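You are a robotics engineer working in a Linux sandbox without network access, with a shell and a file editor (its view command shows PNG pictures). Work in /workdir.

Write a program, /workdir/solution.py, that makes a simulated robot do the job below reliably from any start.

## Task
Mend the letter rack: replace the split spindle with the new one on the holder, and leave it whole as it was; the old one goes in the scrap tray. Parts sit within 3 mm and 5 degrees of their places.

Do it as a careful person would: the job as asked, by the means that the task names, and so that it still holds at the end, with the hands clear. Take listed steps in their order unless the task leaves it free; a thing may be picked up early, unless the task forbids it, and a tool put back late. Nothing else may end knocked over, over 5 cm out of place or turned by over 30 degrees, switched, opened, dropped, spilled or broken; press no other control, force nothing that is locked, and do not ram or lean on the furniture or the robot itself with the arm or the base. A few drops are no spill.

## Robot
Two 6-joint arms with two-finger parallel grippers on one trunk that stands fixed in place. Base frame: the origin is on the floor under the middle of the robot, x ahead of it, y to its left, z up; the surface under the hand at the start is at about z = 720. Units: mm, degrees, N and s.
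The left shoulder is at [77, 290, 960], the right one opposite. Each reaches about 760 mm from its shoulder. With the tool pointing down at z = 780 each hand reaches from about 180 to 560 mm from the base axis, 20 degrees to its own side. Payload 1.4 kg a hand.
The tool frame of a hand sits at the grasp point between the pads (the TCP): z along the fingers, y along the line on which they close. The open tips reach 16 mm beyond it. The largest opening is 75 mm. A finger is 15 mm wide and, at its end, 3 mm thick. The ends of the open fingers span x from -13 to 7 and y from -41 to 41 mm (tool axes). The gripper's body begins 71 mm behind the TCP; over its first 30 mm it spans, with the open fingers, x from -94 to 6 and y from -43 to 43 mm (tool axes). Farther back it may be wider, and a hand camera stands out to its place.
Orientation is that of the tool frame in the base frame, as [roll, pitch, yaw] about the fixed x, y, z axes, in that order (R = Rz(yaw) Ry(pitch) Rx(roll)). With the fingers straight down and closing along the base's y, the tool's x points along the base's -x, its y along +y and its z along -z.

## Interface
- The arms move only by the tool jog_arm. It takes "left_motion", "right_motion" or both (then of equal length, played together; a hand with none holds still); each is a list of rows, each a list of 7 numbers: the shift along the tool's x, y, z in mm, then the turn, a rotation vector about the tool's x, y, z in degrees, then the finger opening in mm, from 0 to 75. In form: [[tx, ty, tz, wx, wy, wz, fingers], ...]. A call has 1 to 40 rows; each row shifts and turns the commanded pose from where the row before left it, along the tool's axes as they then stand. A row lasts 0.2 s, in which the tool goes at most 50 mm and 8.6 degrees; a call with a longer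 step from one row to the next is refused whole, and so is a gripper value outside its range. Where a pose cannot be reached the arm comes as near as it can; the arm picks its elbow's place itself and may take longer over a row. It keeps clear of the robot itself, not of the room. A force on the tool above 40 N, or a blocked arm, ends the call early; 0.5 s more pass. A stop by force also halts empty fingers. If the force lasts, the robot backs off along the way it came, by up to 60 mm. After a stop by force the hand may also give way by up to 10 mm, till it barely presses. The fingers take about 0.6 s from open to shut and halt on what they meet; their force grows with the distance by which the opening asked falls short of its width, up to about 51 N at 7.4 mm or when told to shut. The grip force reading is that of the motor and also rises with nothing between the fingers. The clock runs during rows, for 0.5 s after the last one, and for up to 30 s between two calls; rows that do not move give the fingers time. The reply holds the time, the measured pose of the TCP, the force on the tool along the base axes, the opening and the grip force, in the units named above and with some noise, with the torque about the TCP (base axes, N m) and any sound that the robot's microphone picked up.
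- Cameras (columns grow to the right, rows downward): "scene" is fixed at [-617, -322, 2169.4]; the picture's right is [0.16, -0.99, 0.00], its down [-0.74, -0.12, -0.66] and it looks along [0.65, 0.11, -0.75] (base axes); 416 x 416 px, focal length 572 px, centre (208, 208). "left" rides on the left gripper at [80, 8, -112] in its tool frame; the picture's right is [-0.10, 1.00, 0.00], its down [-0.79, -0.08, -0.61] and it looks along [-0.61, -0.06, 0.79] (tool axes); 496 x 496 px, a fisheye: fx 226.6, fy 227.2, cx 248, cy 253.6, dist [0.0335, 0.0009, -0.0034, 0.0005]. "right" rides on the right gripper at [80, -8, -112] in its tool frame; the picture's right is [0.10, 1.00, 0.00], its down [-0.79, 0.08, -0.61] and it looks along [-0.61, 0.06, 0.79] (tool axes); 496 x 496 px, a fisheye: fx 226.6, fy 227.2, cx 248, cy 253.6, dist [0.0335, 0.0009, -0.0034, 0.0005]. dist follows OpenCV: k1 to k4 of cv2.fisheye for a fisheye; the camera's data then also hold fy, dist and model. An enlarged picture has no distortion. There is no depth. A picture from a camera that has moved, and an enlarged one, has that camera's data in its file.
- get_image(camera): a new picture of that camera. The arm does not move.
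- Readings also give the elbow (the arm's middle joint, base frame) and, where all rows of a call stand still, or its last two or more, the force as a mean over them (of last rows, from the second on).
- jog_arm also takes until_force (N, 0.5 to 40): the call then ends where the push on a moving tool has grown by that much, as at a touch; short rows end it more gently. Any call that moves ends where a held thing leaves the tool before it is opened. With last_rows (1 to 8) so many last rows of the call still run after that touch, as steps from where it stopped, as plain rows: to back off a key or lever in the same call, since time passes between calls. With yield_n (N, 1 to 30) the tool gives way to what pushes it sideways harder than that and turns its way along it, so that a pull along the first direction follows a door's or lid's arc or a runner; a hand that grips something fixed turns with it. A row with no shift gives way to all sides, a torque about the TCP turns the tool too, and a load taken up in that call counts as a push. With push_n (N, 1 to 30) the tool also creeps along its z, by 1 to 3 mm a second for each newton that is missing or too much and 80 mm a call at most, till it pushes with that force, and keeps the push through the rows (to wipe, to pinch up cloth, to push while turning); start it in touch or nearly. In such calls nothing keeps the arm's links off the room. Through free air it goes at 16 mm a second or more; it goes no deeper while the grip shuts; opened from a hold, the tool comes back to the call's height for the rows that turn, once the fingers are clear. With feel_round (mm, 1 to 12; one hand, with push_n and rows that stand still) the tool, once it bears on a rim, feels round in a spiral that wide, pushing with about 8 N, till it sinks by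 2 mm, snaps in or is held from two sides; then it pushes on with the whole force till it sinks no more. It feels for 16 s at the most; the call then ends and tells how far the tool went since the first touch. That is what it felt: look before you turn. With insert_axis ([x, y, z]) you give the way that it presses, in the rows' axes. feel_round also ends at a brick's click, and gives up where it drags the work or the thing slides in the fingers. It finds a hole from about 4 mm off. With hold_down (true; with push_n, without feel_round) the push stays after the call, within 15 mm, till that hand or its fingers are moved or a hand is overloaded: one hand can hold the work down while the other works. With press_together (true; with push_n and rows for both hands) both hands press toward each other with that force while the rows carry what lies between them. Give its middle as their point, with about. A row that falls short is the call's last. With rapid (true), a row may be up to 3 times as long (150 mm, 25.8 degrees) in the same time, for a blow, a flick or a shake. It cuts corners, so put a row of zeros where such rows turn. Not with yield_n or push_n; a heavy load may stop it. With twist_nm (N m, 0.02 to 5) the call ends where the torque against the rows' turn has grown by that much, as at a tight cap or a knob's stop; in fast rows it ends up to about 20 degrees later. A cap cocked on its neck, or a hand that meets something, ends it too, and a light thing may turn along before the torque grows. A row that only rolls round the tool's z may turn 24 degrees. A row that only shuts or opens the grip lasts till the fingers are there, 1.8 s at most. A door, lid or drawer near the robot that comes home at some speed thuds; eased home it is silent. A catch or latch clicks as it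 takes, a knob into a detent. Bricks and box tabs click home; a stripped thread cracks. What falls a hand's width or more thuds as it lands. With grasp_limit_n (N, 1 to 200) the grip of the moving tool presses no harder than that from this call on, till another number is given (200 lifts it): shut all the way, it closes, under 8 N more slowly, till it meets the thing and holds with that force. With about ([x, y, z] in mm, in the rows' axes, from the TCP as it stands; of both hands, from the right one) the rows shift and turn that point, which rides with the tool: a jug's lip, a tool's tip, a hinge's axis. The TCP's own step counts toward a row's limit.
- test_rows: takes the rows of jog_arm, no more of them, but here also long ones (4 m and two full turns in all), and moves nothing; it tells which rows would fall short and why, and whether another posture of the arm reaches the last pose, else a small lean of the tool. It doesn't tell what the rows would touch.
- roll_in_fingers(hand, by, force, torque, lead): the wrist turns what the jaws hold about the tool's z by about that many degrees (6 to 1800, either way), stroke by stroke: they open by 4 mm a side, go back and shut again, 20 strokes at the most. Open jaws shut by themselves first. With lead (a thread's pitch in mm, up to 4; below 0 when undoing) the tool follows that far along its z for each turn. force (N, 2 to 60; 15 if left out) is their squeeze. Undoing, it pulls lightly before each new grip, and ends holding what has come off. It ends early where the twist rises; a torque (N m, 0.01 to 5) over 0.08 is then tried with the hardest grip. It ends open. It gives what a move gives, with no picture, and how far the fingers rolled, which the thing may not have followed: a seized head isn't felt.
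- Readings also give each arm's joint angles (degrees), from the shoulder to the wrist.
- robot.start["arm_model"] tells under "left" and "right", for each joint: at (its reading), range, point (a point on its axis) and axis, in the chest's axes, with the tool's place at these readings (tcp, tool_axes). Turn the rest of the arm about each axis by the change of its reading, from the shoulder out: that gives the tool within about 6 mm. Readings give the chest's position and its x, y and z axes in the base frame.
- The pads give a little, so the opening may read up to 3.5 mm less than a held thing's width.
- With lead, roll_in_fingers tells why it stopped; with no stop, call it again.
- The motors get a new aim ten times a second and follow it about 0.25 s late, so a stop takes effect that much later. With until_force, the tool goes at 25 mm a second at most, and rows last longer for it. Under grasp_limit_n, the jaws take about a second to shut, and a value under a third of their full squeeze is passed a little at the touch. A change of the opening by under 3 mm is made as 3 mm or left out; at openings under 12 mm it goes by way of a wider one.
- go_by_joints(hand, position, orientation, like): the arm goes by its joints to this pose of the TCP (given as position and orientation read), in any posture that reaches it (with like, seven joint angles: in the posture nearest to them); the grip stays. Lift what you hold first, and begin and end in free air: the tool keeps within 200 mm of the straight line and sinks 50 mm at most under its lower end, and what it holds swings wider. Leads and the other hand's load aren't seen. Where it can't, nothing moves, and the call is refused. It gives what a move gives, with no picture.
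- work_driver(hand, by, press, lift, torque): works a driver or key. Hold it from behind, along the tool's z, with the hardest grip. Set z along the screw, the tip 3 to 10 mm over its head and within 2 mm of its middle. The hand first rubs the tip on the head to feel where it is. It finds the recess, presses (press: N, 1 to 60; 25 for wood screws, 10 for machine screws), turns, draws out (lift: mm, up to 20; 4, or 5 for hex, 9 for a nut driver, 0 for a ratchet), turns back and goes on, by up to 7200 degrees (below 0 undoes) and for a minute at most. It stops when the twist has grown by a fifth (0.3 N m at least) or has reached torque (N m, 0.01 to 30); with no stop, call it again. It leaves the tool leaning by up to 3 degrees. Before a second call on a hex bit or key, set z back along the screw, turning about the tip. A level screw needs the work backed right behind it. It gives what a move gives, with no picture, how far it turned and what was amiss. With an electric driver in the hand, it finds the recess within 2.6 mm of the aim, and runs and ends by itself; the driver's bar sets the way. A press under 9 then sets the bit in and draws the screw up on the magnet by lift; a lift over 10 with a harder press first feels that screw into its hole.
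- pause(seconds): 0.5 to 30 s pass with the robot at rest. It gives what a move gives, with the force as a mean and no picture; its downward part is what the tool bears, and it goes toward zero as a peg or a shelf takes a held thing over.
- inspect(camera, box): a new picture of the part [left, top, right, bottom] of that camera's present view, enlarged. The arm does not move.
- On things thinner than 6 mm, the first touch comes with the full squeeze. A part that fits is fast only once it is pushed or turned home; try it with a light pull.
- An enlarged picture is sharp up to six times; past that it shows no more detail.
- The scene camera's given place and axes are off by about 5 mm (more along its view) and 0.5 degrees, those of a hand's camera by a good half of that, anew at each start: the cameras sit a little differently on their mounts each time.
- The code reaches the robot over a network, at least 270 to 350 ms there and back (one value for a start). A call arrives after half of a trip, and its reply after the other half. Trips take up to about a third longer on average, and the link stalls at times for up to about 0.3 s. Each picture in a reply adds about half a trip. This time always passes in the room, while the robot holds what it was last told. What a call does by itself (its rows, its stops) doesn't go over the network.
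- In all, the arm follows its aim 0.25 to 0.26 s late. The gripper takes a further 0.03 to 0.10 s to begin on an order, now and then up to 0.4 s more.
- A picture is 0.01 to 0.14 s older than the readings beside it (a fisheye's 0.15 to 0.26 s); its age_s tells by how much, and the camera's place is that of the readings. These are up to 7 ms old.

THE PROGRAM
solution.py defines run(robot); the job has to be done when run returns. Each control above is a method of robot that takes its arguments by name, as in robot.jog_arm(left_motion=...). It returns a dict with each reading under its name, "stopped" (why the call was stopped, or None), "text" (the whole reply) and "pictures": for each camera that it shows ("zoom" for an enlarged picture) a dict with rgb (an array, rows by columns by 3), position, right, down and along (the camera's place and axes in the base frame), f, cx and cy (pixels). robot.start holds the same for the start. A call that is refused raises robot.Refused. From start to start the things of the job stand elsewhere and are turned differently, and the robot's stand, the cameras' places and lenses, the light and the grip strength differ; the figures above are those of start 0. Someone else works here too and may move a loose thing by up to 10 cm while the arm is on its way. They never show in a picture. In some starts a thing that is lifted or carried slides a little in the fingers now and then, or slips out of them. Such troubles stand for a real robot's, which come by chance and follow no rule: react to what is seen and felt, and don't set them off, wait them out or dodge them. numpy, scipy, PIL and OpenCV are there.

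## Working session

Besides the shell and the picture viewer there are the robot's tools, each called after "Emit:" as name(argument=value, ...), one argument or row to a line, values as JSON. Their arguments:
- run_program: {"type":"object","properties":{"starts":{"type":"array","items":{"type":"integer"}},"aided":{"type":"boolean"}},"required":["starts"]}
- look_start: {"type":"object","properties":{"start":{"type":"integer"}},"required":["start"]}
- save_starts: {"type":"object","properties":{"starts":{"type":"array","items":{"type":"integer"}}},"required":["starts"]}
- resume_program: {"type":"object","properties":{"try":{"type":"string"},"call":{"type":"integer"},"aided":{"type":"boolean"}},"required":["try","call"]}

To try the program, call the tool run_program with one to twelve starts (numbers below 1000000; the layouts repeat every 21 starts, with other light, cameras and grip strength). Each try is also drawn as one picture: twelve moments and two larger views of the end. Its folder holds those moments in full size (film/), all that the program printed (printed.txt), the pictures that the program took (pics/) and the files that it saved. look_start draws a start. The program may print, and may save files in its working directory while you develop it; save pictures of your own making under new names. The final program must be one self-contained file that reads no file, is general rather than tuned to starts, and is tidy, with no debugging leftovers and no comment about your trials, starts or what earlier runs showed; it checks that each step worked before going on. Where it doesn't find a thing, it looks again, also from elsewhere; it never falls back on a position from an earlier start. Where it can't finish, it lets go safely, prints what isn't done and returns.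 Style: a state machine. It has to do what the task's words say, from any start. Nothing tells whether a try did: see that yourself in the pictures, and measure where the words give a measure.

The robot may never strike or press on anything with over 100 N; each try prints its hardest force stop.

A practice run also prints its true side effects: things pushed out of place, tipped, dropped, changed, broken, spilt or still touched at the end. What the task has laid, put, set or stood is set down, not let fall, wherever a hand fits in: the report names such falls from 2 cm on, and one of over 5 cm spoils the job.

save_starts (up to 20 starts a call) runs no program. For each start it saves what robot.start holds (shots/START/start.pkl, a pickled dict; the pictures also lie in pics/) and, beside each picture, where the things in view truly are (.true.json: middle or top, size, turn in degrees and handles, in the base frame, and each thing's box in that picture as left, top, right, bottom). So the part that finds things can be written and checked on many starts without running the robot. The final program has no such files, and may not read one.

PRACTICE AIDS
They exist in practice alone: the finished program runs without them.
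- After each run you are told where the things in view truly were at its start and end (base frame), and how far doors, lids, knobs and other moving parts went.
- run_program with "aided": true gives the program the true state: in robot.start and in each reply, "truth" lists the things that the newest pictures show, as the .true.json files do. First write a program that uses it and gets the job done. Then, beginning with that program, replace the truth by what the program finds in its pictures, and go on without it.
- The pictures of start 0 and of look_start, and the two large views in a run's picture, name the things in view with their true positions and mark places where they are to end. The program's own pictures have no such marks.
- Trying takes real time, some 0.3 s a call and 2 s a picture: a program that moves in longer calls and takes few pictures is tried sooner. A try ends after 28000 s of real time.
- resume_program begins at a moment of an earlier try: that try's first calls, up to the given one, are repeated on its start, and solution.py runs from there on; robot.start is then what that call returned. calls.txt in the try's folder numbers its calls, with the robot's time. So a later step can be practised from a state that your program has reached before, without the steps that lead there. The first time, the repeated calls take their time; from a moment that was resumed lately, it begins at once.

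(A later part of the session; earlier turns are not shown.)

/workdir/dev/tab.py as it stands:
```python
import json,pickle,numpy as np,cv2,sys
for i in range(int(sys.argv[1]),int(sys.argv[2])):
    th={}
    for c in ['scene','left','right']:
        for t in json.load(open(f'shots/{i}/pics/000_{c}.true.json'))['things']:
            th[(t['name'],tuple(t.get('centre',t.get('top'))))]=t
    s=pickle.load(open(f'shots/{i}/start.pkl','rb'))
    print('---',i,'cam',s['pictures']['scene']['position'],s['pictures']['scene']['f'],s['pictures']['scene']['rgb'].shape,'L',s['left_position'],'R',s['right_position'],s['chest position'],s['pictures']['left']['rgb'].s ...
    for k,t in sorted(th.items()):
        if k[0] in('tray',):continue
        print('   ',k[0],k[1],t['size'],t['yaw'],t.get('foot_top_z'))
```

```bash
cd /workdir; cat > dev/mont.py <<'E'
import pickle,numpy as np,cv2,sys
def mont(ims,cols):
    h=max(i.shape[0] for i in ims);w=max(i.shape[1] for i in ims)
    rows=(len(ims)+cols-1)//cols
    M=np.zeros((rows*h,cols*w,3),np.uint8)
    for k,i in enumerate(ims):
        M[k//cols*h:k//cols*h+i.shape[0],k%cols*w:k%cols*w+i.shape[1]]=i
    return M
if __name__=='__main__':
    cam=sys.argv[1];a,b=int(sys.argv[2]),int(sys.argv[3])
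    ims=[]
    for i in range(a,b):
        s=pickle.load(open(f'shots/{i}/start.pkl','rb'))
        im=s['pictures'][cam]['rgb'][:,:,::-1].copy()
        cv2.putText(im,str(i),(5,20),0,0.7,(0,255,255),2)
        ims.append(im)
    cv2.imwrite(f'view/m_{cam}_{a}.png',mont(ims,4))
E
python3 dev/mont.py scene 0 12; python3 dev/mont.py scene 12 24; python3 dev/mont.py left 0 12; python3 dev/tab.py 21 40 | grep -E "^---|rack \(|holder|tray|split"
```

```text
--- 21 cam [-248.3 -421.2 1373.1] 360.9 (416, 416, 3) L [312.5, 121.3, 963.5] R [347.0, -187.8, 963.0] [0.0, 0.1, 959.9] (496, 496, 3) 226.6
    holder (369.0, -326.0, 731.0) [60.0, 60.0, 22.0] -113.0 [720.0, 742.0]
    letter rack (334.0, -5.0, 772.0) [185.0, 88.0, 104.0] -102.0 [720.0, 824.0]
    scrap tray (629.0, 106.0, 731.0) [150.0, 120.0, 22.0] -135.0 [720.0, 742.0]
    split spindle (306.0, 1.0, 768.0) [14.0, 14.0, 84.0] -102.0 [726.0, 810.0]
--- 22 cam [ 257.8  475.6 1447.8] 461.9 (416, 416, 3) L [273.8, 5.0, 964.8] R [274.8, -283.1, 964.1] [0.1, -0.2, 960.0] (496, 496, 3) 226.6
    holder (529.0, -335.0, 731.0) [60.0, 60.0, 22.0] -103.0 [720.0, 742.0]
    letter rack (546.0, -193.0, 772.0) [185.0, 88.0, 104.0] -161.0 [720.0, 824.0]
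    scrap tray (471.0, 80.0, 731.0) [150.0, 120.0, 22.0] -160.0 [720.0, 742.0]
    split spindle (537.0, -167.0, 768.0) [14.0, 14.0, 84.0] -161.0 [726.0, 810.0]
--- 23 cam [ 869.9 -840.2 1603.2] 571.5 (416, 416, 3) L [257.2, 90.9, 1018.3] R [312.5, -118.3, 963.5] [0.0, -0.0, 960.1] (496, 496, 3) 226.6
    holder (603.0, -70.0, 731.0) [60.0, 60.0, 22.0] -6.0 [720.0, 742.0]
    letter rack (398.0, -11.0, 772.0) [185.0, 88.0, 104.0] -47.0 [720.0, 824.0]
    scrap tray (520.0, 166.0, 731.0) [150.0, 120.0, 22.0] -16.0 [720.0, 742.0]
    split spindle (378.0, -30.0, 768.0) [14.0, 14.0, 84.0] -47.0 [726.0, 810.0]
--- 24 cam [1029.9 -813.1 1542.7] 546.7 (416, 416, 3) L [321.4, 96.4, 963.1] R [298.1, -151.2, 986.9] [-0.0, -0.1, 960.0] (496, 496, 3) 226.6
    holder (596.0, -152.0, 731.0) [60.0, 60.0, 22.0] -25.0 [720.0, 742.0]
    letter rack (483.0, -5.0, 772.0) [185.0, 88.0, 104.0] -78.0 [720.0, 824.0]
    scrap tray (389.0, 205.0, 731.0) [150.0, 120.0, 22.0] -45.0 [720.0, 742.0]
    split spindle (456.0, -11.0, 768.0) [14.0, 14.0, 84.0] -78.0 [726.0, 810.0]
--- 25 cam [ 123.6  -83.7 1734.6] 423.3 (416, 416, 3) L [319.6, 100.4, 963.4] R [327.0, -221.2, 963.7] [-0.1, -0.0, 959.9] (496, 496, 3) 226.6
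    holder (660.0, 28.0, 731.0) [60.0, 60.0, 22.0] -18.0 [720.0, 742.0]
    letter rack (447.0, -96.0, 772.0) [185.0, 88.0, 104.0] -48.0 [720.0, 824.0]
    scrap tray (348.0, 181.0, 731.0) [150.0, 120.0, 22.0] -161.0 [720.0, 742.0]
    split spindle (426.0, -114.0, 768.0) [14.0, 14.0, 84.0] -48.0 [726.0, 810.0]
--- 26 cam [ 449.7  915.5 1707.6] 571.5 (416, 416, 3) L [321.4, 93.8, 963.7] R [287.3, -170.7, 1002.0] [-0.0, -0.0, 959.8] (496, 496, 3) 226.6
    holder (434.0, -308.0, 731.0) [60.0, 60.0, 22.0] -144.0 [720.0, 742.0]
    letter rack (427.0, -49.0, 772.0) [185.0, 88.0, 104.0] 148.0 [720.0, 824.0]
    scrap tray (629.0, 106.0, 731.0) [150.0, 120.0, 22.0] -135.0 [720.0, 742.0]
    split spindle (442.0, -25.0, 768.0) [14.0, 14.0, 84.0] 148.0 [726.0, 810.0]
--- 27 cam [ 324.1 -605.5 1381.6] 414.6 (416, 416, 3) L [335.3, 210.3, 963.4] R [322.2, -87.6, 962.7] [-0.1, 0.1, 959.9] (496, 496, 3) 226.6
    holder (538.0, -253.0, 731.0) [60.0, 60.0, 22.0] -67.0 [720.0, 742.0]
    letter rack (545.0, 55.0, 772.0) [185.0, 88.0, 104.0] -86.0 [720.0, 824.0]
    scrap tray (570.0, 270.0, 731.0) [150.0, 120.0, 22.0] -90.0 [720.0, 742.0]
    split spindle (517.0, 54.0, 768.0) [14.0, 14.0, 84.0] -86.0 [726.0, 810.0]
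--- 28 cam [  62.6  805.3 1789.9] 571.5 (416, 416, 3) L [249.4, 109.3, 1025.8] R [316.5, -106.6, 963.1] [-0.1, -0.1, 959.7] (496, 496, 3) 226.6
    holder (534.0, -156.0, 731.0) [60.0, 60.0, 22.0] -81.0 [720.0, 742.0]
    letter rack (526.0, 20.0, 772.0) [185.0, 88.0, 104.0] -91.0 [720.0, 824.0]
    split spindle (498.0, 20.0, 768.0) [14.0, 14.0, 84.0] -91.0 [726.0, 810.0]
--- 29 cam [ 657.  -535.7 1473.3] 387.6 (416, 416, 3) L [301.7, 145.0, 991.3] R [300.0, -147.9, 963.5] [0.1, -0.1, 960.0] (496, 496, 3) 226.6
    holder (573.0, -139.0, 731.0) [60.0, 60.0, 22.0] -61.0 [720.0, 742.0]
    letter rack (408.0, 6.0, 772.0) [185.0, 88.0, 104.0] -119.0 [720.0, 824.0]
    scrap tray (318.0, 205.0, 731.0) [150.0, 120.0, 22.0] -45.0 [720.0, 742.0]
    split spindle (383.0, 19.0, 768.0) [14.0, 14.0, 84.0] -119.0 [726.0, 810.0]
--- 30 cam [ 773.1 -428.6 1527. ] 374.0 (416, 416, 3) L [311.5, 112.5, 963.1] R [299.3, -148.4, 985.1] [-0.1, 0.1, 960.1] (496, 496, 3) 226.6
    holder (627.0, -73.0, 731.0) [60.0, 60.0, 22.0] -43.0 [720.0, 742.0]
    letter rack (432.0, 0.0, 772.0) [185.0, 88.0, 104.0] -67.0 [720.0, 824.0]
    scrap tray (344.0, 218.0, 731.0) [150.0, 120.0, 22.0] -134.0 [720.0, 742.0]
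    split spindle (406.0, -11.0, 768.0) [14.0, 14.0, 84.0] -67.0 [726.0, 810.0]
--- 31 cam [-488.7  171.  1666.4] 571.5 (416, 416, 3) L [350.0, 182.5, 963.5] R [255.2, -91.5, 1021.1] [-0.1, -0.1, 959.9] (496, 496, 3) 226.6
    holder (596.0, -67.0, 731.0) [60.0, 60.0, 22.0] -69.0 [720.0, 742.0]
    letter rack (445.0, 12.0, 772.0) [185.0, 88.0, 104.0] -83.0 [720.0, 824.0]
    scrap tray (334.0, 221.0, 731.0) [150.0, 120.0, 22.0] 9.0 [720.0, 742.0]
    split spindle (417.0, 9.0, 768.0) [14.0, 14.0, 84.0] -83.0 [726.0, 810.0]
--- 32 cam [ 744.6 -596.6 1527.8] 488.0 (416, 416, 3) L [267.8, 50.4, 1006.9] R [241.8, -485.4, 1015.1] [0.1, 0.2, 960.0] (496, 496, 3) 226.6
    letter rack (466.0, -115.0, 772.0) [185.0, 88.0, 104.0] -15.0 [720.0, 824.0]
    scrap tray (477.0, 164.0, 731.0) [150.0, 120.0, 22.0] -2.0 [720.0, 742.0]
    split spindle (459.0, -142.0, 768.0) [14.0, 14.0, 84.0] -15.0 [726.0, 810.0]
--- 33 cam [ 279.9 -832.1 1107.5] 503.5 (416, 416, 3) L [254.7, 96.6, 1021.8] R [301.2, -144.4, 963.6] [0.0, -0.1, 960.3] (496, 496, 3) 226.6
    holder (573.0, -110.0, 731.0) [60.0, 60.0, 22.0] -62.0 [720.0, 742.0]
    letter rack (387.0, 1.0, 772.0) [185.0, 88.0, 104.0] -116.0 [720.0, 824.0]
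    scrap tray (312.0, 196.0, 731.0) [150.0, 120.0, 22.0] 69.0 [720.0, 742.0]
    split spindle (362.0, 13.0, 768.0) [14.0, 14.0, 84.0] -116.0 [726.0, 810.0]
--- 34 cam [ 806.5 -394.6 1527.1] 427.5 (416, 416, 3) L [345.2, 191.3, 963.4] R [311.4, -118.8, 963.6] [0.1, -0.1, 960.0] (496, 496, 3) 226.6
    holder (622.0, -148.0, 731.0) [60.0, 60.0, 22.0] -22.0 [720.0, 742.0]
    letter rack (455.0, 9.0, 772.0) [185.0, 88.0, 104.0] -85.0 [720.0, 824.0]
    scrap tray (318.0, 205.0, 731.0) [150.0, 120.0, 22.0] -45.0 [720.0, 742.0]
    split spindle (427.0, 6.0, 768.0) [14.0, 14.0, 84.0] -85.0 [726.0, 810.0]
--- 35 cam [ 690.   684.6 1294.3] 447.9 (416, 416, 3) L [316.3, 111.4, 963.2] R [293.1, -159.4, 992.0] [0.1, -0.0, 960.0] (496, 496, 3) 226.6
    holder (503.0, -251.0, 731.0) [60.0, 60.0, 22.0] -147.0 [720.0, 742.0]
    letter rack (502.0, -52.0, 772.0) [185.0, 88.0, 104.0] -73.0 [720.0, 824.0]
    scrap tray (687.0, 151.0, 731.0) [150.0, 120.0, 22.0] -34.0 [720.0, 742.0]
    split spindle (475.0, -60.0, 768.0) [14.0, 14.0, 84.0] -73.0 [726.0, 810.0]
--- 36 cam [ 559.3  664.1 1393.1] 465.1 (416, 416, 3) L [321.5, 93.9, 964.1] R [303.2, -138.9, 963.3] [0.0, 0.1, 959.9] (496, 496, 3) 226.6
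    holder (451.0, -281.0, 731.0) [60.0, 60.0, 22.0] -113.0 [720.0, 742.0]
    letter rack (473.0, -68.0, 772.0) [185.0, 88.0, 104.0] 149.0 [720.0, 824.0]
    scrap tray (629.0, 106.0, 731.0) [150.0, 120.0, 22.0] -135.0 [720.0, 742.0]
    split spindle (488.0, -44.0, 768.0) [14.0, 14.0, 84.0] 149.0 [726.0, 810.0]
--- 37 cam [ 261.4   -8.6 1693.7] 507.5 (416, 416, 3) L [267.4, 53.2, 997.1] R [315.0, -238.1, 963.7] [-0.0, -0.1, 960.0] (496, 496, 3) 226.6
    holder (622.0, -127.0, 731.0) [60.0, 60.0, 22.0] -130.0 [720.0, 742.0]
    letter rack (489.0, -120.0, 772.0) [185.0, 88.0, 104.0] -89.0 [720.0, 824.0]
    scrap tray (558.0, 193.0, 731.0) [150.0, 120.0, 22.0] -158.0 [720.0, 742.0]
    split spindle (461.0, -120.0, 768.0) [14.0, 14.0, 84.0] -89.0 [726.0, 810.0]
--- 38 cam [ 408.7  950.6 1602. ] 571.5 (416, 416, 3) L [286.0, 172.0, 1020.2] R [316.8, -103.8, 963.4] [0.1, 0.1, 959.9] (496, 496, 3) 226.6
    holder (520.0, -218.0, 731.0) [60.0, 60.0, 22.0] -169.0 [720.0, 742.0]
    letter rack (530.0, 127.0, 772.0) [185.0, 88.0, 104.0] -121.0 [720.0, 824.0]
    scrap tray (624.0, -57.0, 731.0) [150.0, 120.0, 22.0] 66.0 [720.0, 742.0]
    split spindle (506.0, 142.0, 768.0) [14.0, 14.0, 84.0] -121.0 [726.0, 810.0]
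--- 39 cam [ 296.4  633.6 1485.4] 460.3 (416, 416, 3) L [339.0, 202.0, 963.6] R [314.8, -110.5, 963.3] [0.0, 0.1, 960.1] (496, 496, 3) 226.6
    holder (649.0, -179.0, 731.0) [60.0, 60.0, 22.0] -115.0 [720.0, 742.0]
    letter rack (506.0, 173.0, 772.0) [185.0, 88.0, 104.0] -98.0 [720.0, 824.0]
    split spindle (478.0, 176.0, 768.0) [14.0, 14.0, 84.0] -98.0 [726.0, 810.0]
```

View /workdir/view/m_scene_0.png

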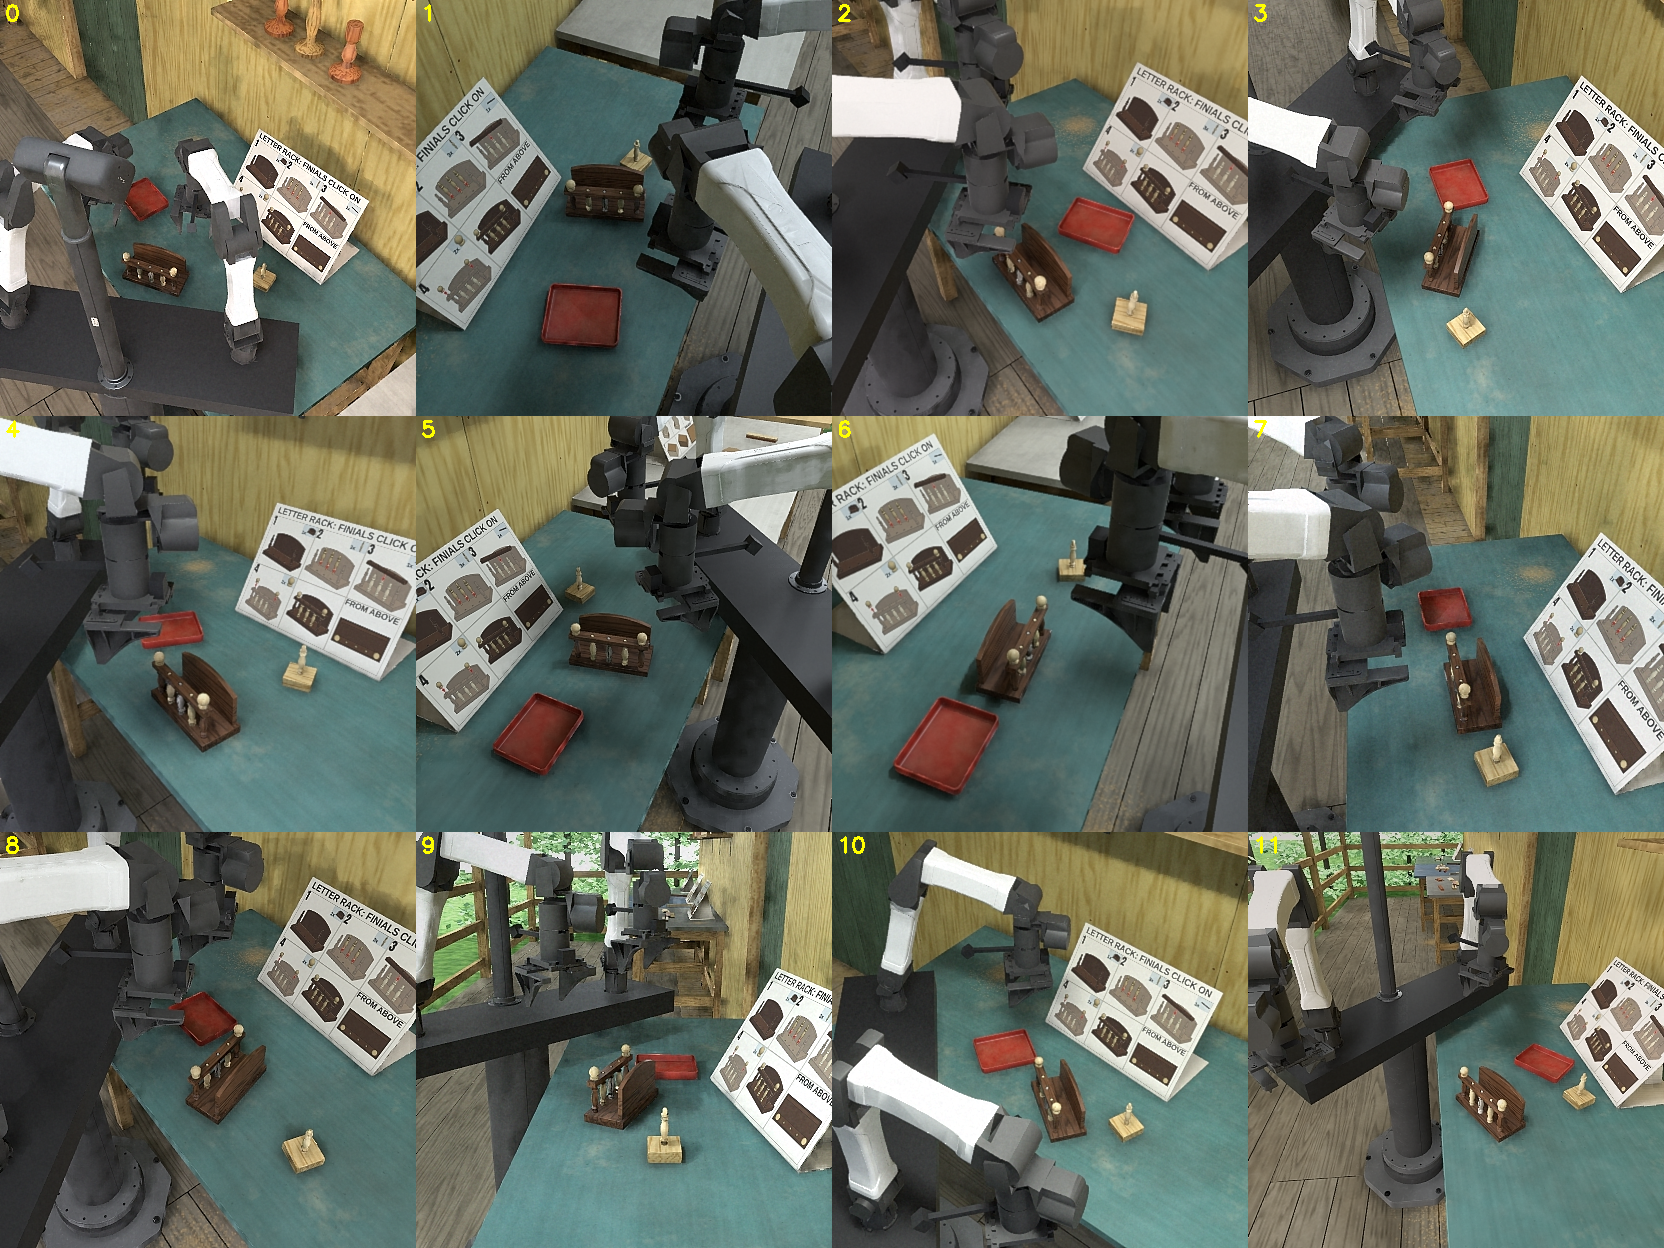

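View /workdir/view/m_scene_12.png

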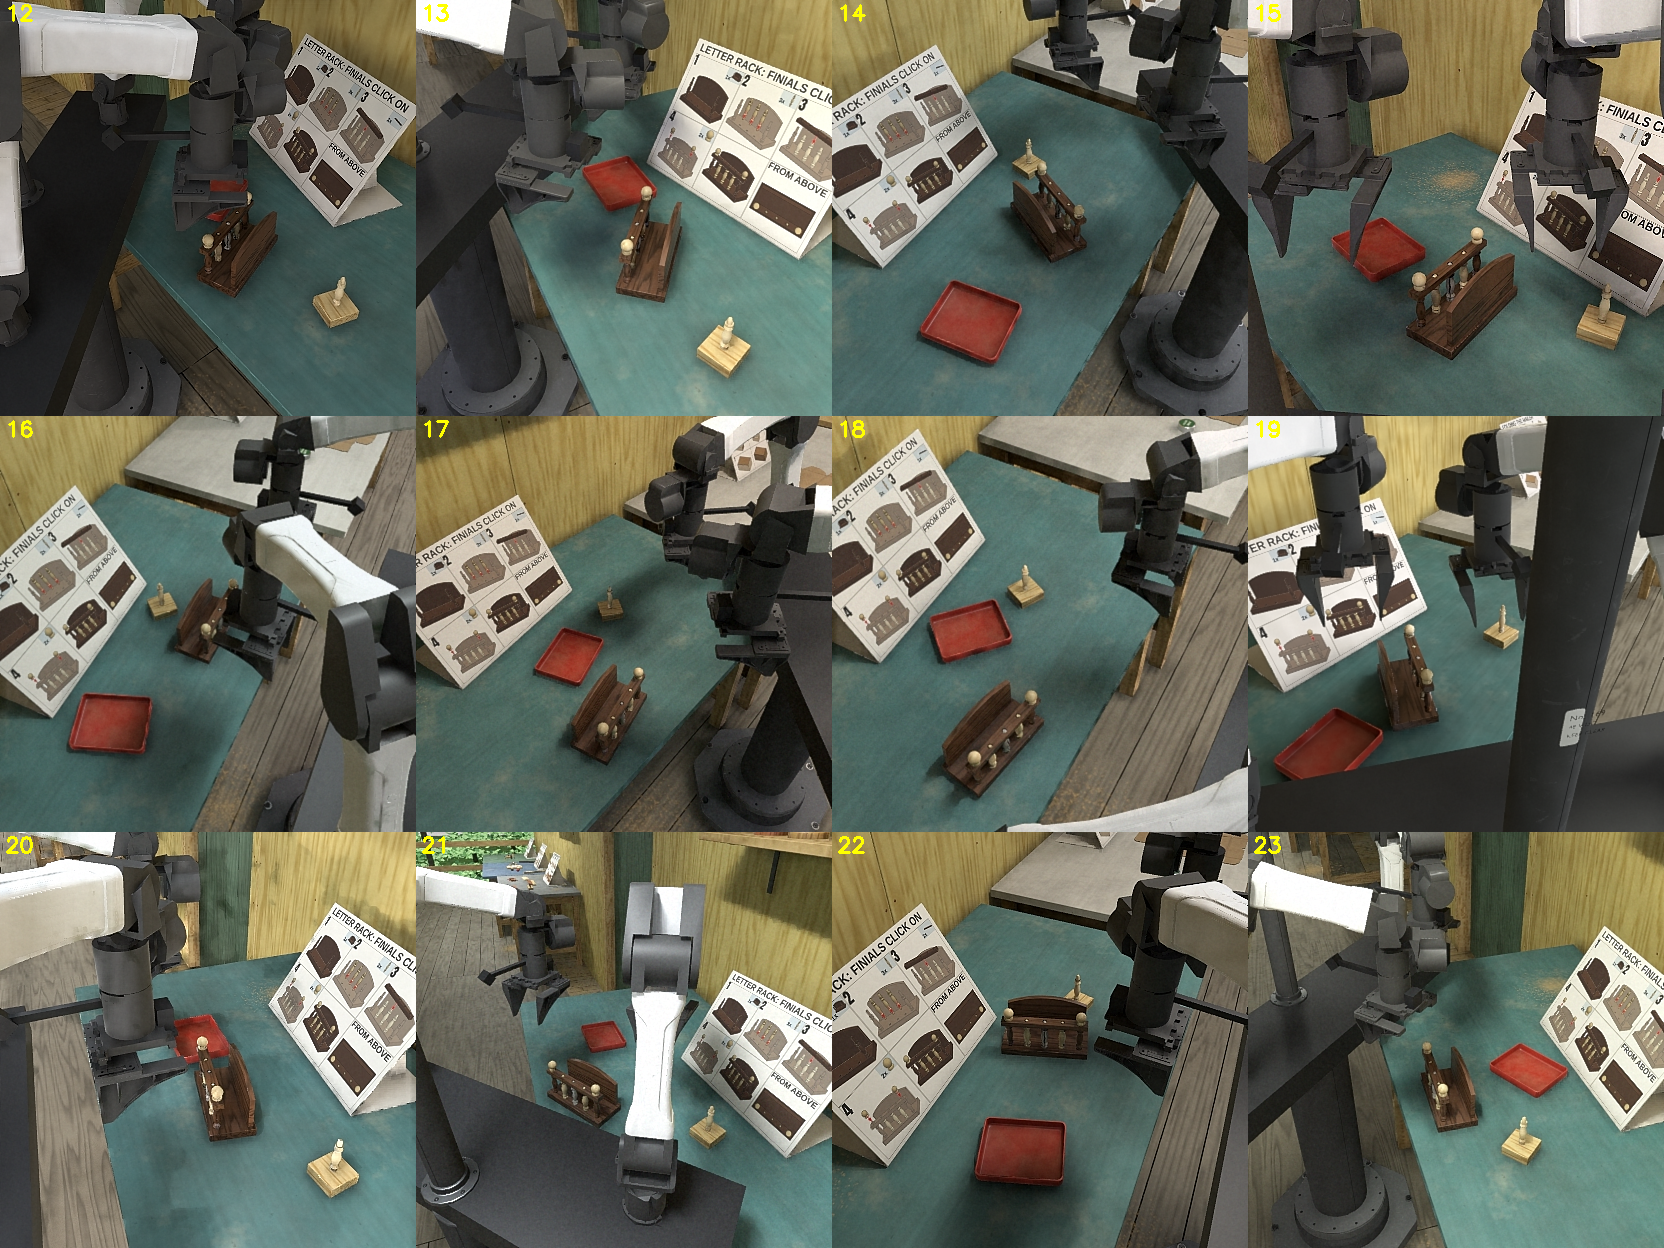

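```bash
cd /workdir; cat > solution.py <<'E'
import numpy as np, cv2, pickle
def run(robot):
    print(robot.start.get('truth'))
    print([a for a in dir(robot) if not a.startswith('_')])
    def z(cam,box,name):
        r=robot.inspect(camera=cam,box=box)
        p=r['pictures']['zoom']
        print(name,{k:(v if k!='rgb' else v.shape) for k,v in p.items()}, r['text'])
        cv2.imwrite(name+'.png',p['rgb'][:,:,::-1])
    z('scene',[230,40,416,260],'leaf')
    z('scene',[250,50,340,140],'leaf1')
    z('scene',[320,70,410,160],'leaf2')
    z('scene',[235,110,325,200],'leaf3')
    z('scene',[300,150,390,240],'leaf4')
    z('scene',[170,180,290,310],'rack')
    z('scene',[275,305,345,380],'holder')
    z('left',[100,130,240,270],'lrack')
    z('right',[230,130,400,300],'rrack')
E
```

```text
(no output)
```

Emit:
run_program(
  starts=[13],
  aided=true,
)

```text
start 13: the program ran to its end; ended at 4 s after 9 calls; force stops 0; side effects: none; picture: runs/004_start13/film.png
truly, at the start (base frame, mm): letter rack middle [455.0, 9.0, 772.0], turned -85.0 degrees; spindle middle [424.0, 43.0, 768.0], turned -85.0 degrees; spindle middle [622.0, -148.0, 772.0], turned -22.0 degrees; spindle middle [430.0, -30.0, 768.0], turned -85.0 degrees; top rail middle [427.0, 6.0, 804.0], turned -85.0 degrees; ball finial middle [421.0, 80.0, 823.0], turned -85.0 degrees; ball finial middle [434.0, -67.0, 823.0], turned -85.0 degrees; split spindle middle [427.0, 6.0, 768.0], turned -85.0 degrees; tray top [318.0, 205.0, 724.0], turned -45.0 degrees; scrap tray middle [318.0, 205.0, 731.0], turned -45.0 degrees; letter rack leaflet middle [581.0, 289.0, 853.0], turned -29.0 degrees; holder middle [622.0, -148.0, 731.0], turned -22.0 degrees
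truly, at the end (base frame, mm): letter rack middle [455.0, 9.0, 772.0], turned -85.0 degrees; spindle middle [424.0, 43.0, 768.0], turned -85.0 degrees; spindle middle [622.0, -148.0, 772.0], turned -22.0 degrees; spindle middle [430.0, -30.0, 768.0], turned -85.0 degrees; top rail middle [427.0, 6.0, 804.0], turned -85.0 degrees; ball finial middle [421.0, 80.0, 823.0], turned -85.0 degrees; ball finial middle [434.0, -67.0, 823.0], turned -85.0 degrees; split spindle middle [427.0, 6.0, 768.0], turned -85.0 degrees; tray top [318.0, 205.0, 724.0], turned -45.0 degrees; scrap tray middle [318.0, 205.0, 731.0], turned -45.0 degrees; letter rack leaflet middle [581.0, 289.0, 853.0], turned -29.0 degrees; holder middle [622.0, -148.0, 731.0], turned -22.0 degrees
 1.89 times; it has an f, cx and cy of its own
leaf1 {'position': array([ 630.3, -629.3, 1410.5]), 'right': array([0.9434, 0.3318, 0.    ]), 'down': array([ 0.2147, -0.6104, -0.7624]), 'along': array([-0.2529,  0.7192, -0.6471]), 'f': 2314.4, 'cx': -194.1, 'cy': 730.3, 'age_s': 0.093, 'rgb': (416, 416, 3)} 4.62 times; it has an f, cx and cy of its own
leaf2 {'position': array([ 630.3, -629.3, 1410.5]), 'right': array([0.9434, 0.3318, 0.    ]), 'down': array([ 0.2147, -0.6104, -0.7624]), 'along': array([-0.2529,  0.7192, -0.6471]), 'f': 2314.4, 'cx': -517.7, 'cy': 637.9, 'age_s': 0.112, 'rgb': (416, 416, 3)} 4.62 times; it has an f, cx and cy of its own
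leaf3 {'position': array([ 630.3, -629.3, 1410.5]), 'right': array([0.9434, 0.3318, 0.    ]), 'down': array([ 0.2147, -0.6104, -0.7624]), 'along': array([-0.2529,  0.7192, -0.6471]), 'f': 2314.4, 'cx': -124.8, 'cy': 453.0, 'age_s': 0.117, 'rgb': (416, 416, 3)} 4.62 times; it has an f, cx and cy of its own
leaf4 {'position': array([ 630.3, -629.3, 1410.5]), 'right': array([0.9434, 0.3318, 0.    ]), 'down': array([ 0.2147, -0.6104, -0.7624]), 'along': array([-0.2529,  0.7192, -0.6471]), 'f': 2314.4, 'cx': -425.2, 'cy': 268.1, 'age_s': 0.103, 'rgb': (416, 416, 3)} 4.62 times; it has an f, cx and cy of its own
rack {'position': array([ 630.3, -629.3, 1410.5]), 'right': array([0.9434, 0.3318, 0.    ]), 'down': array([ 0.2147, -0.6104, -0.7624]), 'along': array([-0.2529,  0.7192, -0.6471]), 'f': 1602.3, 'cx': 137.6, 'cy': 89.6, 'age_s': 0.065, 'rgb': (416, 416, 3)} 3.20 times; it has an f, cx and cy of its own
holder {'position': array([ 630.3, -629.3, 1410.5]), 'right': array([0.9434, 0.3318, 0.    ]), 'down': array([ 0.2147, -0.6104, -0.7624]), 'along': array([-0.2529,  0.7192, -0.6471]), 'f': 2777.3, 'cx': -357.8, 'cy': -538.0, 'age_s': 0.091, 'rgb': (416, 416, 3)} 5.55 times; it has an f, cx and cy of its own
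lrack {'position': array([ 225.7,  143.1, 1076. ]), 'right': array([ 0.1003,  0.995 , -0.005 ]), 'down': array([ 0.7881, -0.0764,  0.6108]), 'along': array([ 0.6073, -0.0652, -0.7918]), 'f': 614.6, 'cx': 517.6, 'cy': 437.9, 'age_s': 0.191, 'rgb': (496, 496, 3)} 2.71 times; it has an f, cx and cy of its own
rrack {'position': array([ 225.4, -143.2, 1075. ]), 'right': array([-0.0976,  0.9952,  0.0036]), 'down': array([0.7882, 0.075 , 0.6108]), 'along': array([ 0.6076,  0.0624, -0.7917]), 'f': 516.3, 'cx': 44.9, 'cy': 368.7, 'age_s': 0.197, 'rgb': (496, 496, 3)} 2.28 times; it has an f, cx and cy of its own
```

```bash
cd /workdir; ls -R runs/004_start13; head -c 2500 runs/004_start13/printed.txt; cat runs/004_start13/calls.txt; cat > dev/mm.py <<'E'
import sys,cv2
sys.path.insert(0,'dev')
from mont import mont
out=sys.argv[1];cols=int(sys.argv[2])
ims=[cv2.imread(f) for f in sys.argv[3:]]
cv2.imwrite(out,mont(ims,cols))
E
python3 dev/mm.py view/a.png 3 $(ls runs/004_start13/pics/*zoom*.png)
```

```text
runs/004_start13:
calls.txt
film
film.png
holder.png
leaf.png
leaf1.png
leaf2.png
leaf3.png
leaf4.png
lrack.png
pics
printed.txt
rack.png
rrack.png
solution.py

runs/004_start13/film:
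00_0s.png
01_0s.png
02_0s.png
03_0s.png
04_0s.png
05_0s.png
06_4s.png
07_4s.png
08_4s.png
09_4s.png
10_4s.png
11_4s.png

runs/004_start13/pics:
000_left.json
000_left.png
000_right.json
000_right.png
000_scene.json
000_scene.png
001_zoom.json
001_zoom.png
002_zoom.json
002_zoom.png
003_zoom.json
003_zoom.png
004_zoom.json
004_zoom.png
005_zoom.json
005_zoom.png
006_zoom.json
006_zoom.png
007_zoom.json
007_zoom.png
008_zoom.json
008_zoom.png
009_zoom.json
009_zoom.png
[{'name': 'letter rack', 'centre': [455.0, 9.0, 772.0], 'size': [185.0, 88.0, 104.0], 'yaw': -85.0, 'tilt': 0, 'foot_top_z': [720.0, 824.0]}, {'name': 'spindle', 'centre': [424.0, 43.0, 768.0], 'size': [14.0, 14.0, 84.0], 'yaw': -85.0, 'tilt': 0, 'foot_top_z': [726.0, 810.0]}, {'name': 'spindle', 'centre': [622.0, -148.0, 772.0], 'size': [14.0, 14.0, 84.0], 'yaw': -22.0, 'tilt': 0, 'foot_top_z': [730.0, 814.0]}, {'name': 'spindle', 'centre': [430.0, -30.0, 768.0], 'size': [14.0, 14.0, 84.0], 'yaw': -85.0, 'tilt': 0, 'foot_top_z': [726.0, 810.0]}, {'name': 'top rail', 'centre': [427.0, 6.0, 804.0], 'size': [178.0, 20.0, 12.0], 'yaw': -85.0, 'tilt': 0, 'foot_top_z': [798.0, 810.0]}, {'name': 'ball finial', 'centre': [421.0, 80.0, 823.0], 'size': [21.0, 21.0, 26.0], 'yaw': -85.0, 'tilt': 0, 'foot_top_z': [811.0, 836.0]}, {'name': 'ball finial', 'centre': [434.0, -67.0, 823.0], 'size': [21.0, 21.0, 26.0], 'yaw': -85.0, 'tilt': 0, 'foot_top_z': [811.0, 836.0]}, {'name': 'split spindle', 'centre': [427.0, 6.0, 768.0], 'size': [14.0, 14.0, 84.0], 'yaw': -85.0, 'tilt': 0, 'foot_top_z': [726.0, 810.0]}, {'name': 'tray', 'top': [318.0, 205.0, 724.0], 'size': [144.0, 114.0], 'yaw': -45.0}, {'name': 'scrap tray', 'centre': [318.0, 205.0, 731.0], 'size': [150.0, 120.0, 22.0], 'yaw': -45.0, 'tilt': 0, 'foot_top_z': [720.0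, 742.0]}, {'name': 'letter rack leaflet', 'centre': [581.0, 289.0, 853.0], 'size': [420.0, 193.0, 265.0], 'yaw': -29.0, 'tilt': 0, 'foot_top_z': [720.0, 985.0]}, {'name': 'holder', 'centre': [622.0, -148.0, 731.0], 'size': [60.0, 60.0, 22.0], 'yaw': -22.0, 'tilt': 0, 'foot_top_z': [720.0, 742.0]}]
['Refused', 'start']
leaf {'position': array([ 630.3, -629.3, 1410.5]), 'right': array([0.9434, 0.3318, 0.    ]), 'down': array([ 0.2147, -0.6104, -0.7624]), 'along': array([-0.2529,  0.7192, -0.6471]), 'f': 946.8, 'cx': 22.7, 'cy': 317.7, 'age_s': 0.078, 'rgb': (416, 416, 3)} 1.89 times; it has an f, cx and cy of its own
leaf1 {'position': array([ 630.3, -629.3, 1410.5]), 'right': array([0.9434, 0.3318, 0.    ]), 'down': array([ 0.2147, -0.6104, -0.7624]), 'along': array([-0.2529,  0.7192, -0.6471]), 'f': 2314.4, 'cx': -194.1, 'cy': 730.3, 'age_s': 0.093, 'rgb': (416, 416, 3)} 4.62 times; it has an f, cx and cy of its own
leaf2 {'position': array([ 630.3, -629.3, 1410.5]), 'right': array([0.9434, 0.3318, 0.    ]), 'down': array([ 0.2147, -0.6104, -0.7624]), 'along': array([-0.2529,  0.7192, -0.6471]), 'f': 2314.4, 'cx': -517.7, 'cy': 637.9, 'age_s': 0.112, '1 0.2 s inspect
2 0.7 s inspect
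3 1.2 s inspect
4 1.7 s inspect
5 2.1 s inspect
6 2.7 s inspect
7 3.2 s inspect
8 3.7 s inspect
9 4.2 s inspect
```

View /workdir/view/a.png

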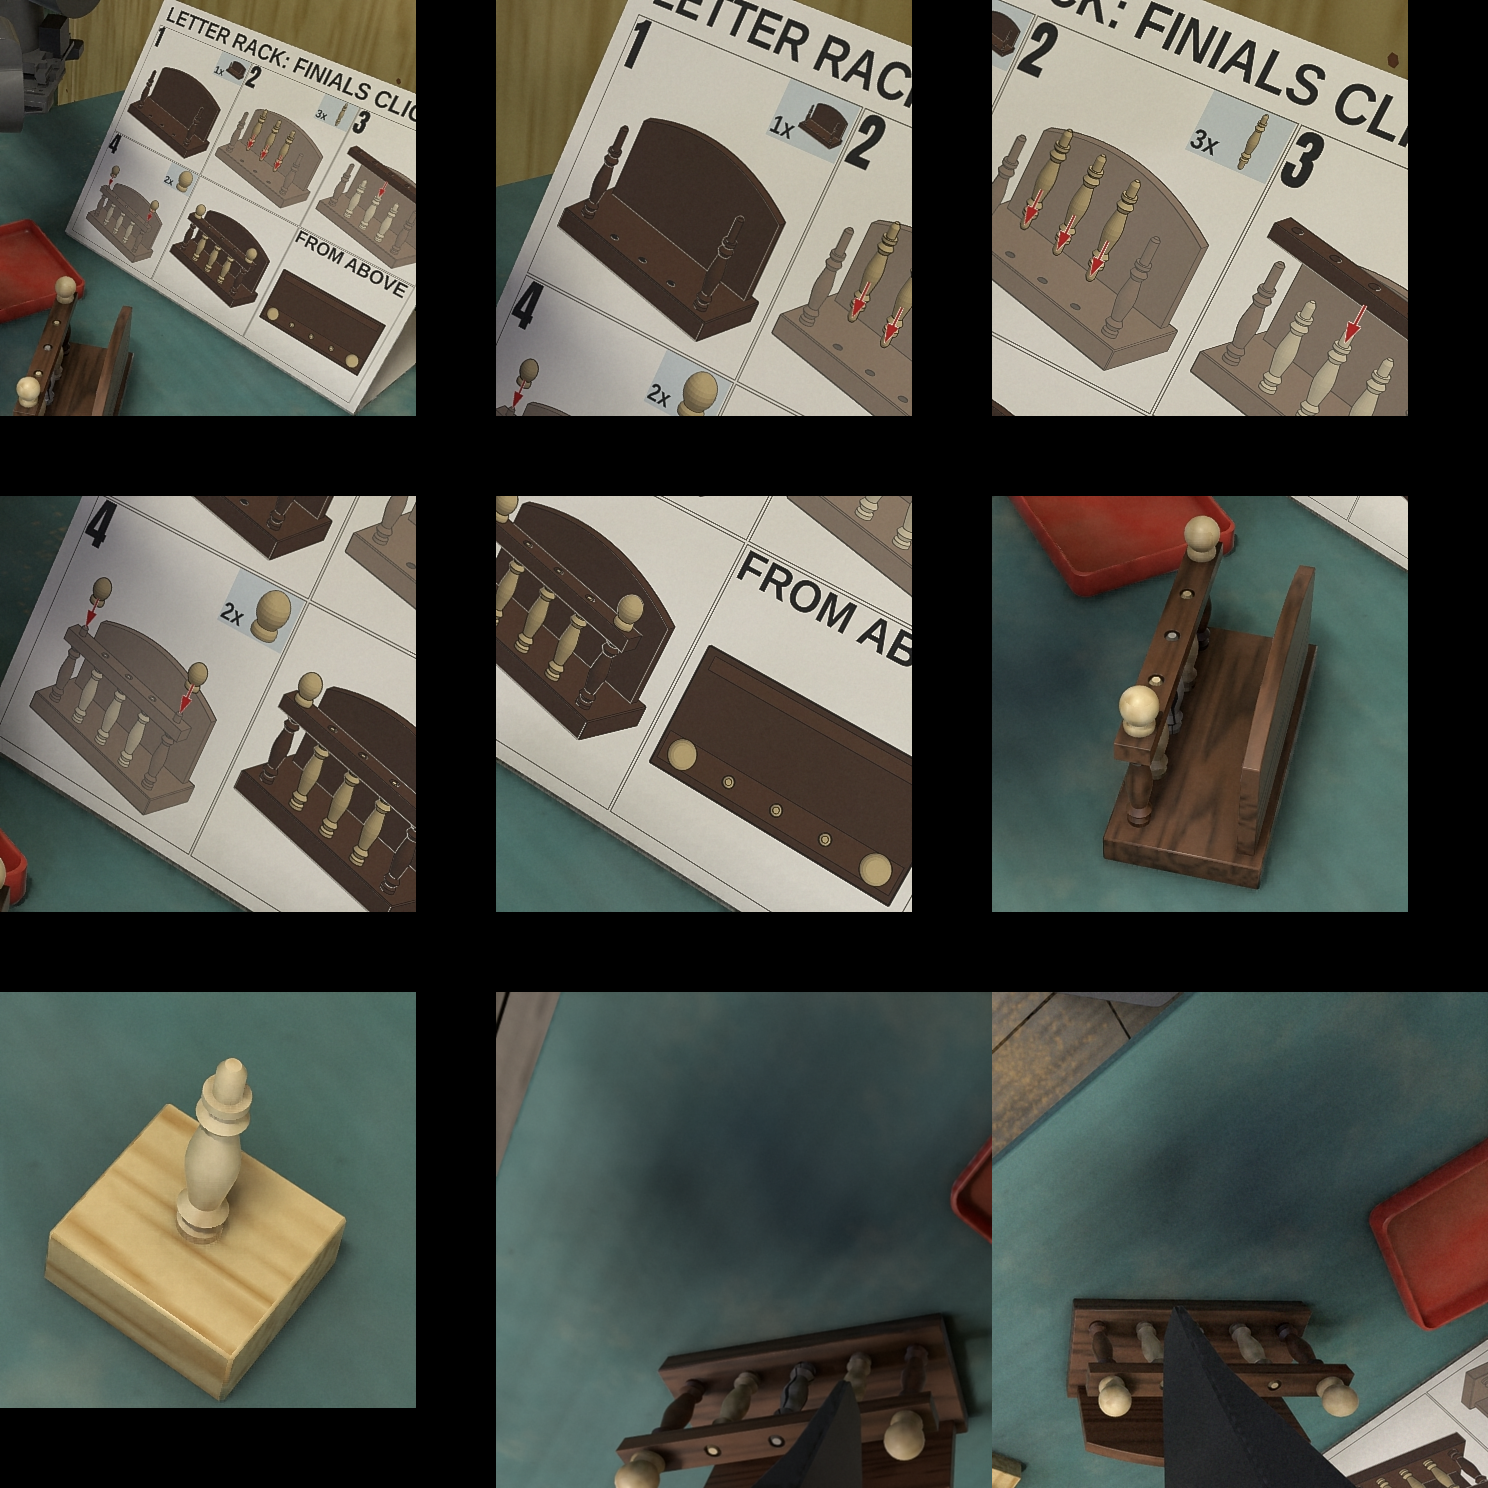

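```bash
cd /workdir; cat > dev/kin0.py <<'E'
import pickle,numpy as np
from scipy.spatial.transform import Rotation as Ro
np.set_printoptions(precision=2,suppress=True,linewidth=160)
def fk0(m,q):
    R=np.eye(3);t=np.zeros(3);pts=[];axs=[]
    for i in range(7):
        a=np.array(m['axis'][i]);p=np.array(m['point'][i])
        pts.append(R@p+t);axs.append(R@a)
        if not a.any():continue
        Ri=Ro.from_rotvec(a/np.linalg.norm(a)*np.radians(q[i]-m['at'][i])).as_matrix()
        t=t+R@(p-Ri@p);R=R@Ri
    return R@np.array(m['tcp'])+t,R@np.array(m['tool_axes']).T,np.array(pts),np.array(axs)
for i in (0,1,18):
    s=pickle.load(open(f'shots/{i}/start.pkl','rb'))
    for h in ('left','right'):
        p,R,pts,axs=fk0(s['arm_model'][h],[0,0,0,90,90,90,0])
        print(i,h,p);print(np.c_[pts,axs]);print(R)
E
python3 dev/kin0.py | head -50; python3 - <<'E'
import pickle,numpy as np
from scipy.spatial.transform import Rotation as Ro
np.set_printoptions(precision=3,suppress=True,linewidth=160)
for i in (0,1,2,3,25):
    s=pickle.load(open(f'/workdir/shots/{i}/start.pkl','rb'))
    for h in ('left','right'):
        R=Ro.from_euler('xyz',s[h+'_orientation'],degrees=True).as_matrix();p=np.array(s[h+'_position'])
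        c=s['pictures'][h]
        print(i,h,R.T@(c['position']-p),R.T@c['right'],R.T@c['along'],c['f'],c['fy'],c['cx'],c['cy'],c['dist'])
E
```

```text
0 left [280.93 299.99  83.76]
[[ 60.   300.   -40.9    0.     0.    -1.  ]
 [ 80.01 299.95   0.    -0.     1.     0.  ]
 [ 80.01 299.95   0.     0.     0.     0.  ]
 [ 80.03 299.97 263.97  -0.     1.     0.  ]
 [325.04 299.96 324.    -0.     1.     0.  ]
 [364.49 300.05 250.04   1.     0.     0.  ]
 [324.92 300.02 214.7   -0.    -0.     1.  ]]
[[-1.  0.  0.]
 [ 0.  1.  0.]
 [-0.  0. -1.]]
0 right [ 280.98 -299.95   83.67]
[[  60.   -300.    -40.9     0.      0.      1.  ]
 [  79.97 -300.      0.     -0.      1.      0.  ]
 [  79.97 -300.      0.      0.      0.      0.  ]
 [  79.95 -299.99  264.02   -0.      1.      0.  ]
 [ 324.98 -299.95  323.97   -0.      1.      0.  ]
 [ 364.52 -299.97  249.97   -1.     -0.     -0.  ]
 [ 324.99 -299.97  214.67   -0.     -0.     -1.  ]]
[[-1. -0. -0.]
 [-0.  1. -0.]
 [ 0. -0. -1.]]
1 left [280.94 300.02  83.7 ]
[[ 60.   300.   -40.9    0.     0.    -1.  ]
 [ 80.02 299.93   0.     0.     1.     0.  ]
 [ 80.02 299.93   0.     0.     0.     0.  ]
 [ 79.96 300.01 264.     0.     1.     0.  ]
 [324.99 299.9  323.99   0.     1.     0.  ]
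 [364.5  300.03 249.98   1.    -0.    -0.  ]
 [324.98 300.02 214.68   0.     0.     1.  ]]
[[-1.  0. -0.]
 [ 0.  1. -0.]
 [ 0. -0. -1.]]
1 right [ 281.02 -299.97   83.69]
[[  60.   -300.    -40.9     0.      0.      1.  ]
 [  79.97 -299.98    0.     -0.      1.      0.  ]
 [  79.97 -299.98    0.      0.      0.      0.  ]
 [  80.03 -300.03  263.98   -0.      1.      0.  ]
 [ 325.01 -299.96  323.95   -0.      1.      0.  ]
 [ 364.51 -300.03  249.95   -1.     -0.      0.  ]
 [ 325.05 -299.97  214.65   -0.     -0.     -1.  ]]
[[-1.  0. -0.]
 [ 0.  1. -0.]
 [ 0. -0. -1.]]
18 left [280.99 299.98  83.66]
[[ 60.   300.   -40.9    0.     0.    -1.  ]
 [ 79.99 300.02  -0.    -0.     1.     0.  ]
 [ 79.99 300.02  -0.     0.     0.     0.  ]
 [ 80.02 299.96 264.    -0.     1.    -0.  ]
 [325.02 299.96 323.93  -0.     1.    -0.  ]
0 left [  79.315    8.072 -111.529] [-0.098  0.995  0.001] [-0.609 -0.061  0.791] 226.6 227.2 248.0 253.6 [ 0.034  0.001 -0.003  0.001]
0 right [  80.313   -8.234 -111.11 ] [0.098 0.995 0.001] [-0.61   0.059  0.79 ] 226.6 227.2 248.0 253.6 [ 0.034  0.001 -0.003  0.001]
1 left [  80.254    7.817 -111.063] [-0.097  0.995 -0.001] [-0.608 -0.059  0.792] 226.6 227.2 248.0 253.6 [ 0.034  0.001 -0.003  0.001]
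1 right [  80.078   -8.458 -111.106] [ 0.099  0.995 -0.002] [-0.608  0.062  0.792] 226.6 227.2 248.0 253.6 [ 0.034  0.001 -0.003  0.001]
2 left [  79.319    7.635 -111.651] [-0.098  0.995  0.001] [-0.608 -0.061  0.792] 226.6 227.2 248.0 253.6 [ 0.034  0.001 -0.003  0.001]
2 right [  79.903   -8.073 -111.151] [0.097 0.995 0.   ] [-0.608  0.059  0.792] 226.6 227.2 248.0 253.6 [ 0.034  0.001 -0.003  0.001]
3 left [  79.712    8.689 -111.349] [-0.098  0.995  0.002] [-0.61  -0.061  0.79 ] 226.6 227.2 248.0 253.6 [ 0.034  0.001 -0.003  0.001]
3 right [  79.723   -8.026 -111.634] [0.097 0.995 0.001] [-0.609  0.058  0.791] 226.6 227.2 248.0 253.6 [ 0.034  0.001 -0.003  0.001]
25 left [  80.211    8.395 -111.666] [-0.098  0.995  0.001] [-0.608 -0.061  0.792] 226.6 227.2 248.0 253.6 [ 0.034  0.001 -0.003  0.001]
25 right [  79.8     -7.618 -111.241] [ 0.096  0.995 -0.001] [-0.608  0.059  0.792] 226.6 227.2 248.0 253.6 [ 0.034  0.001 -0.003  0.001]
```

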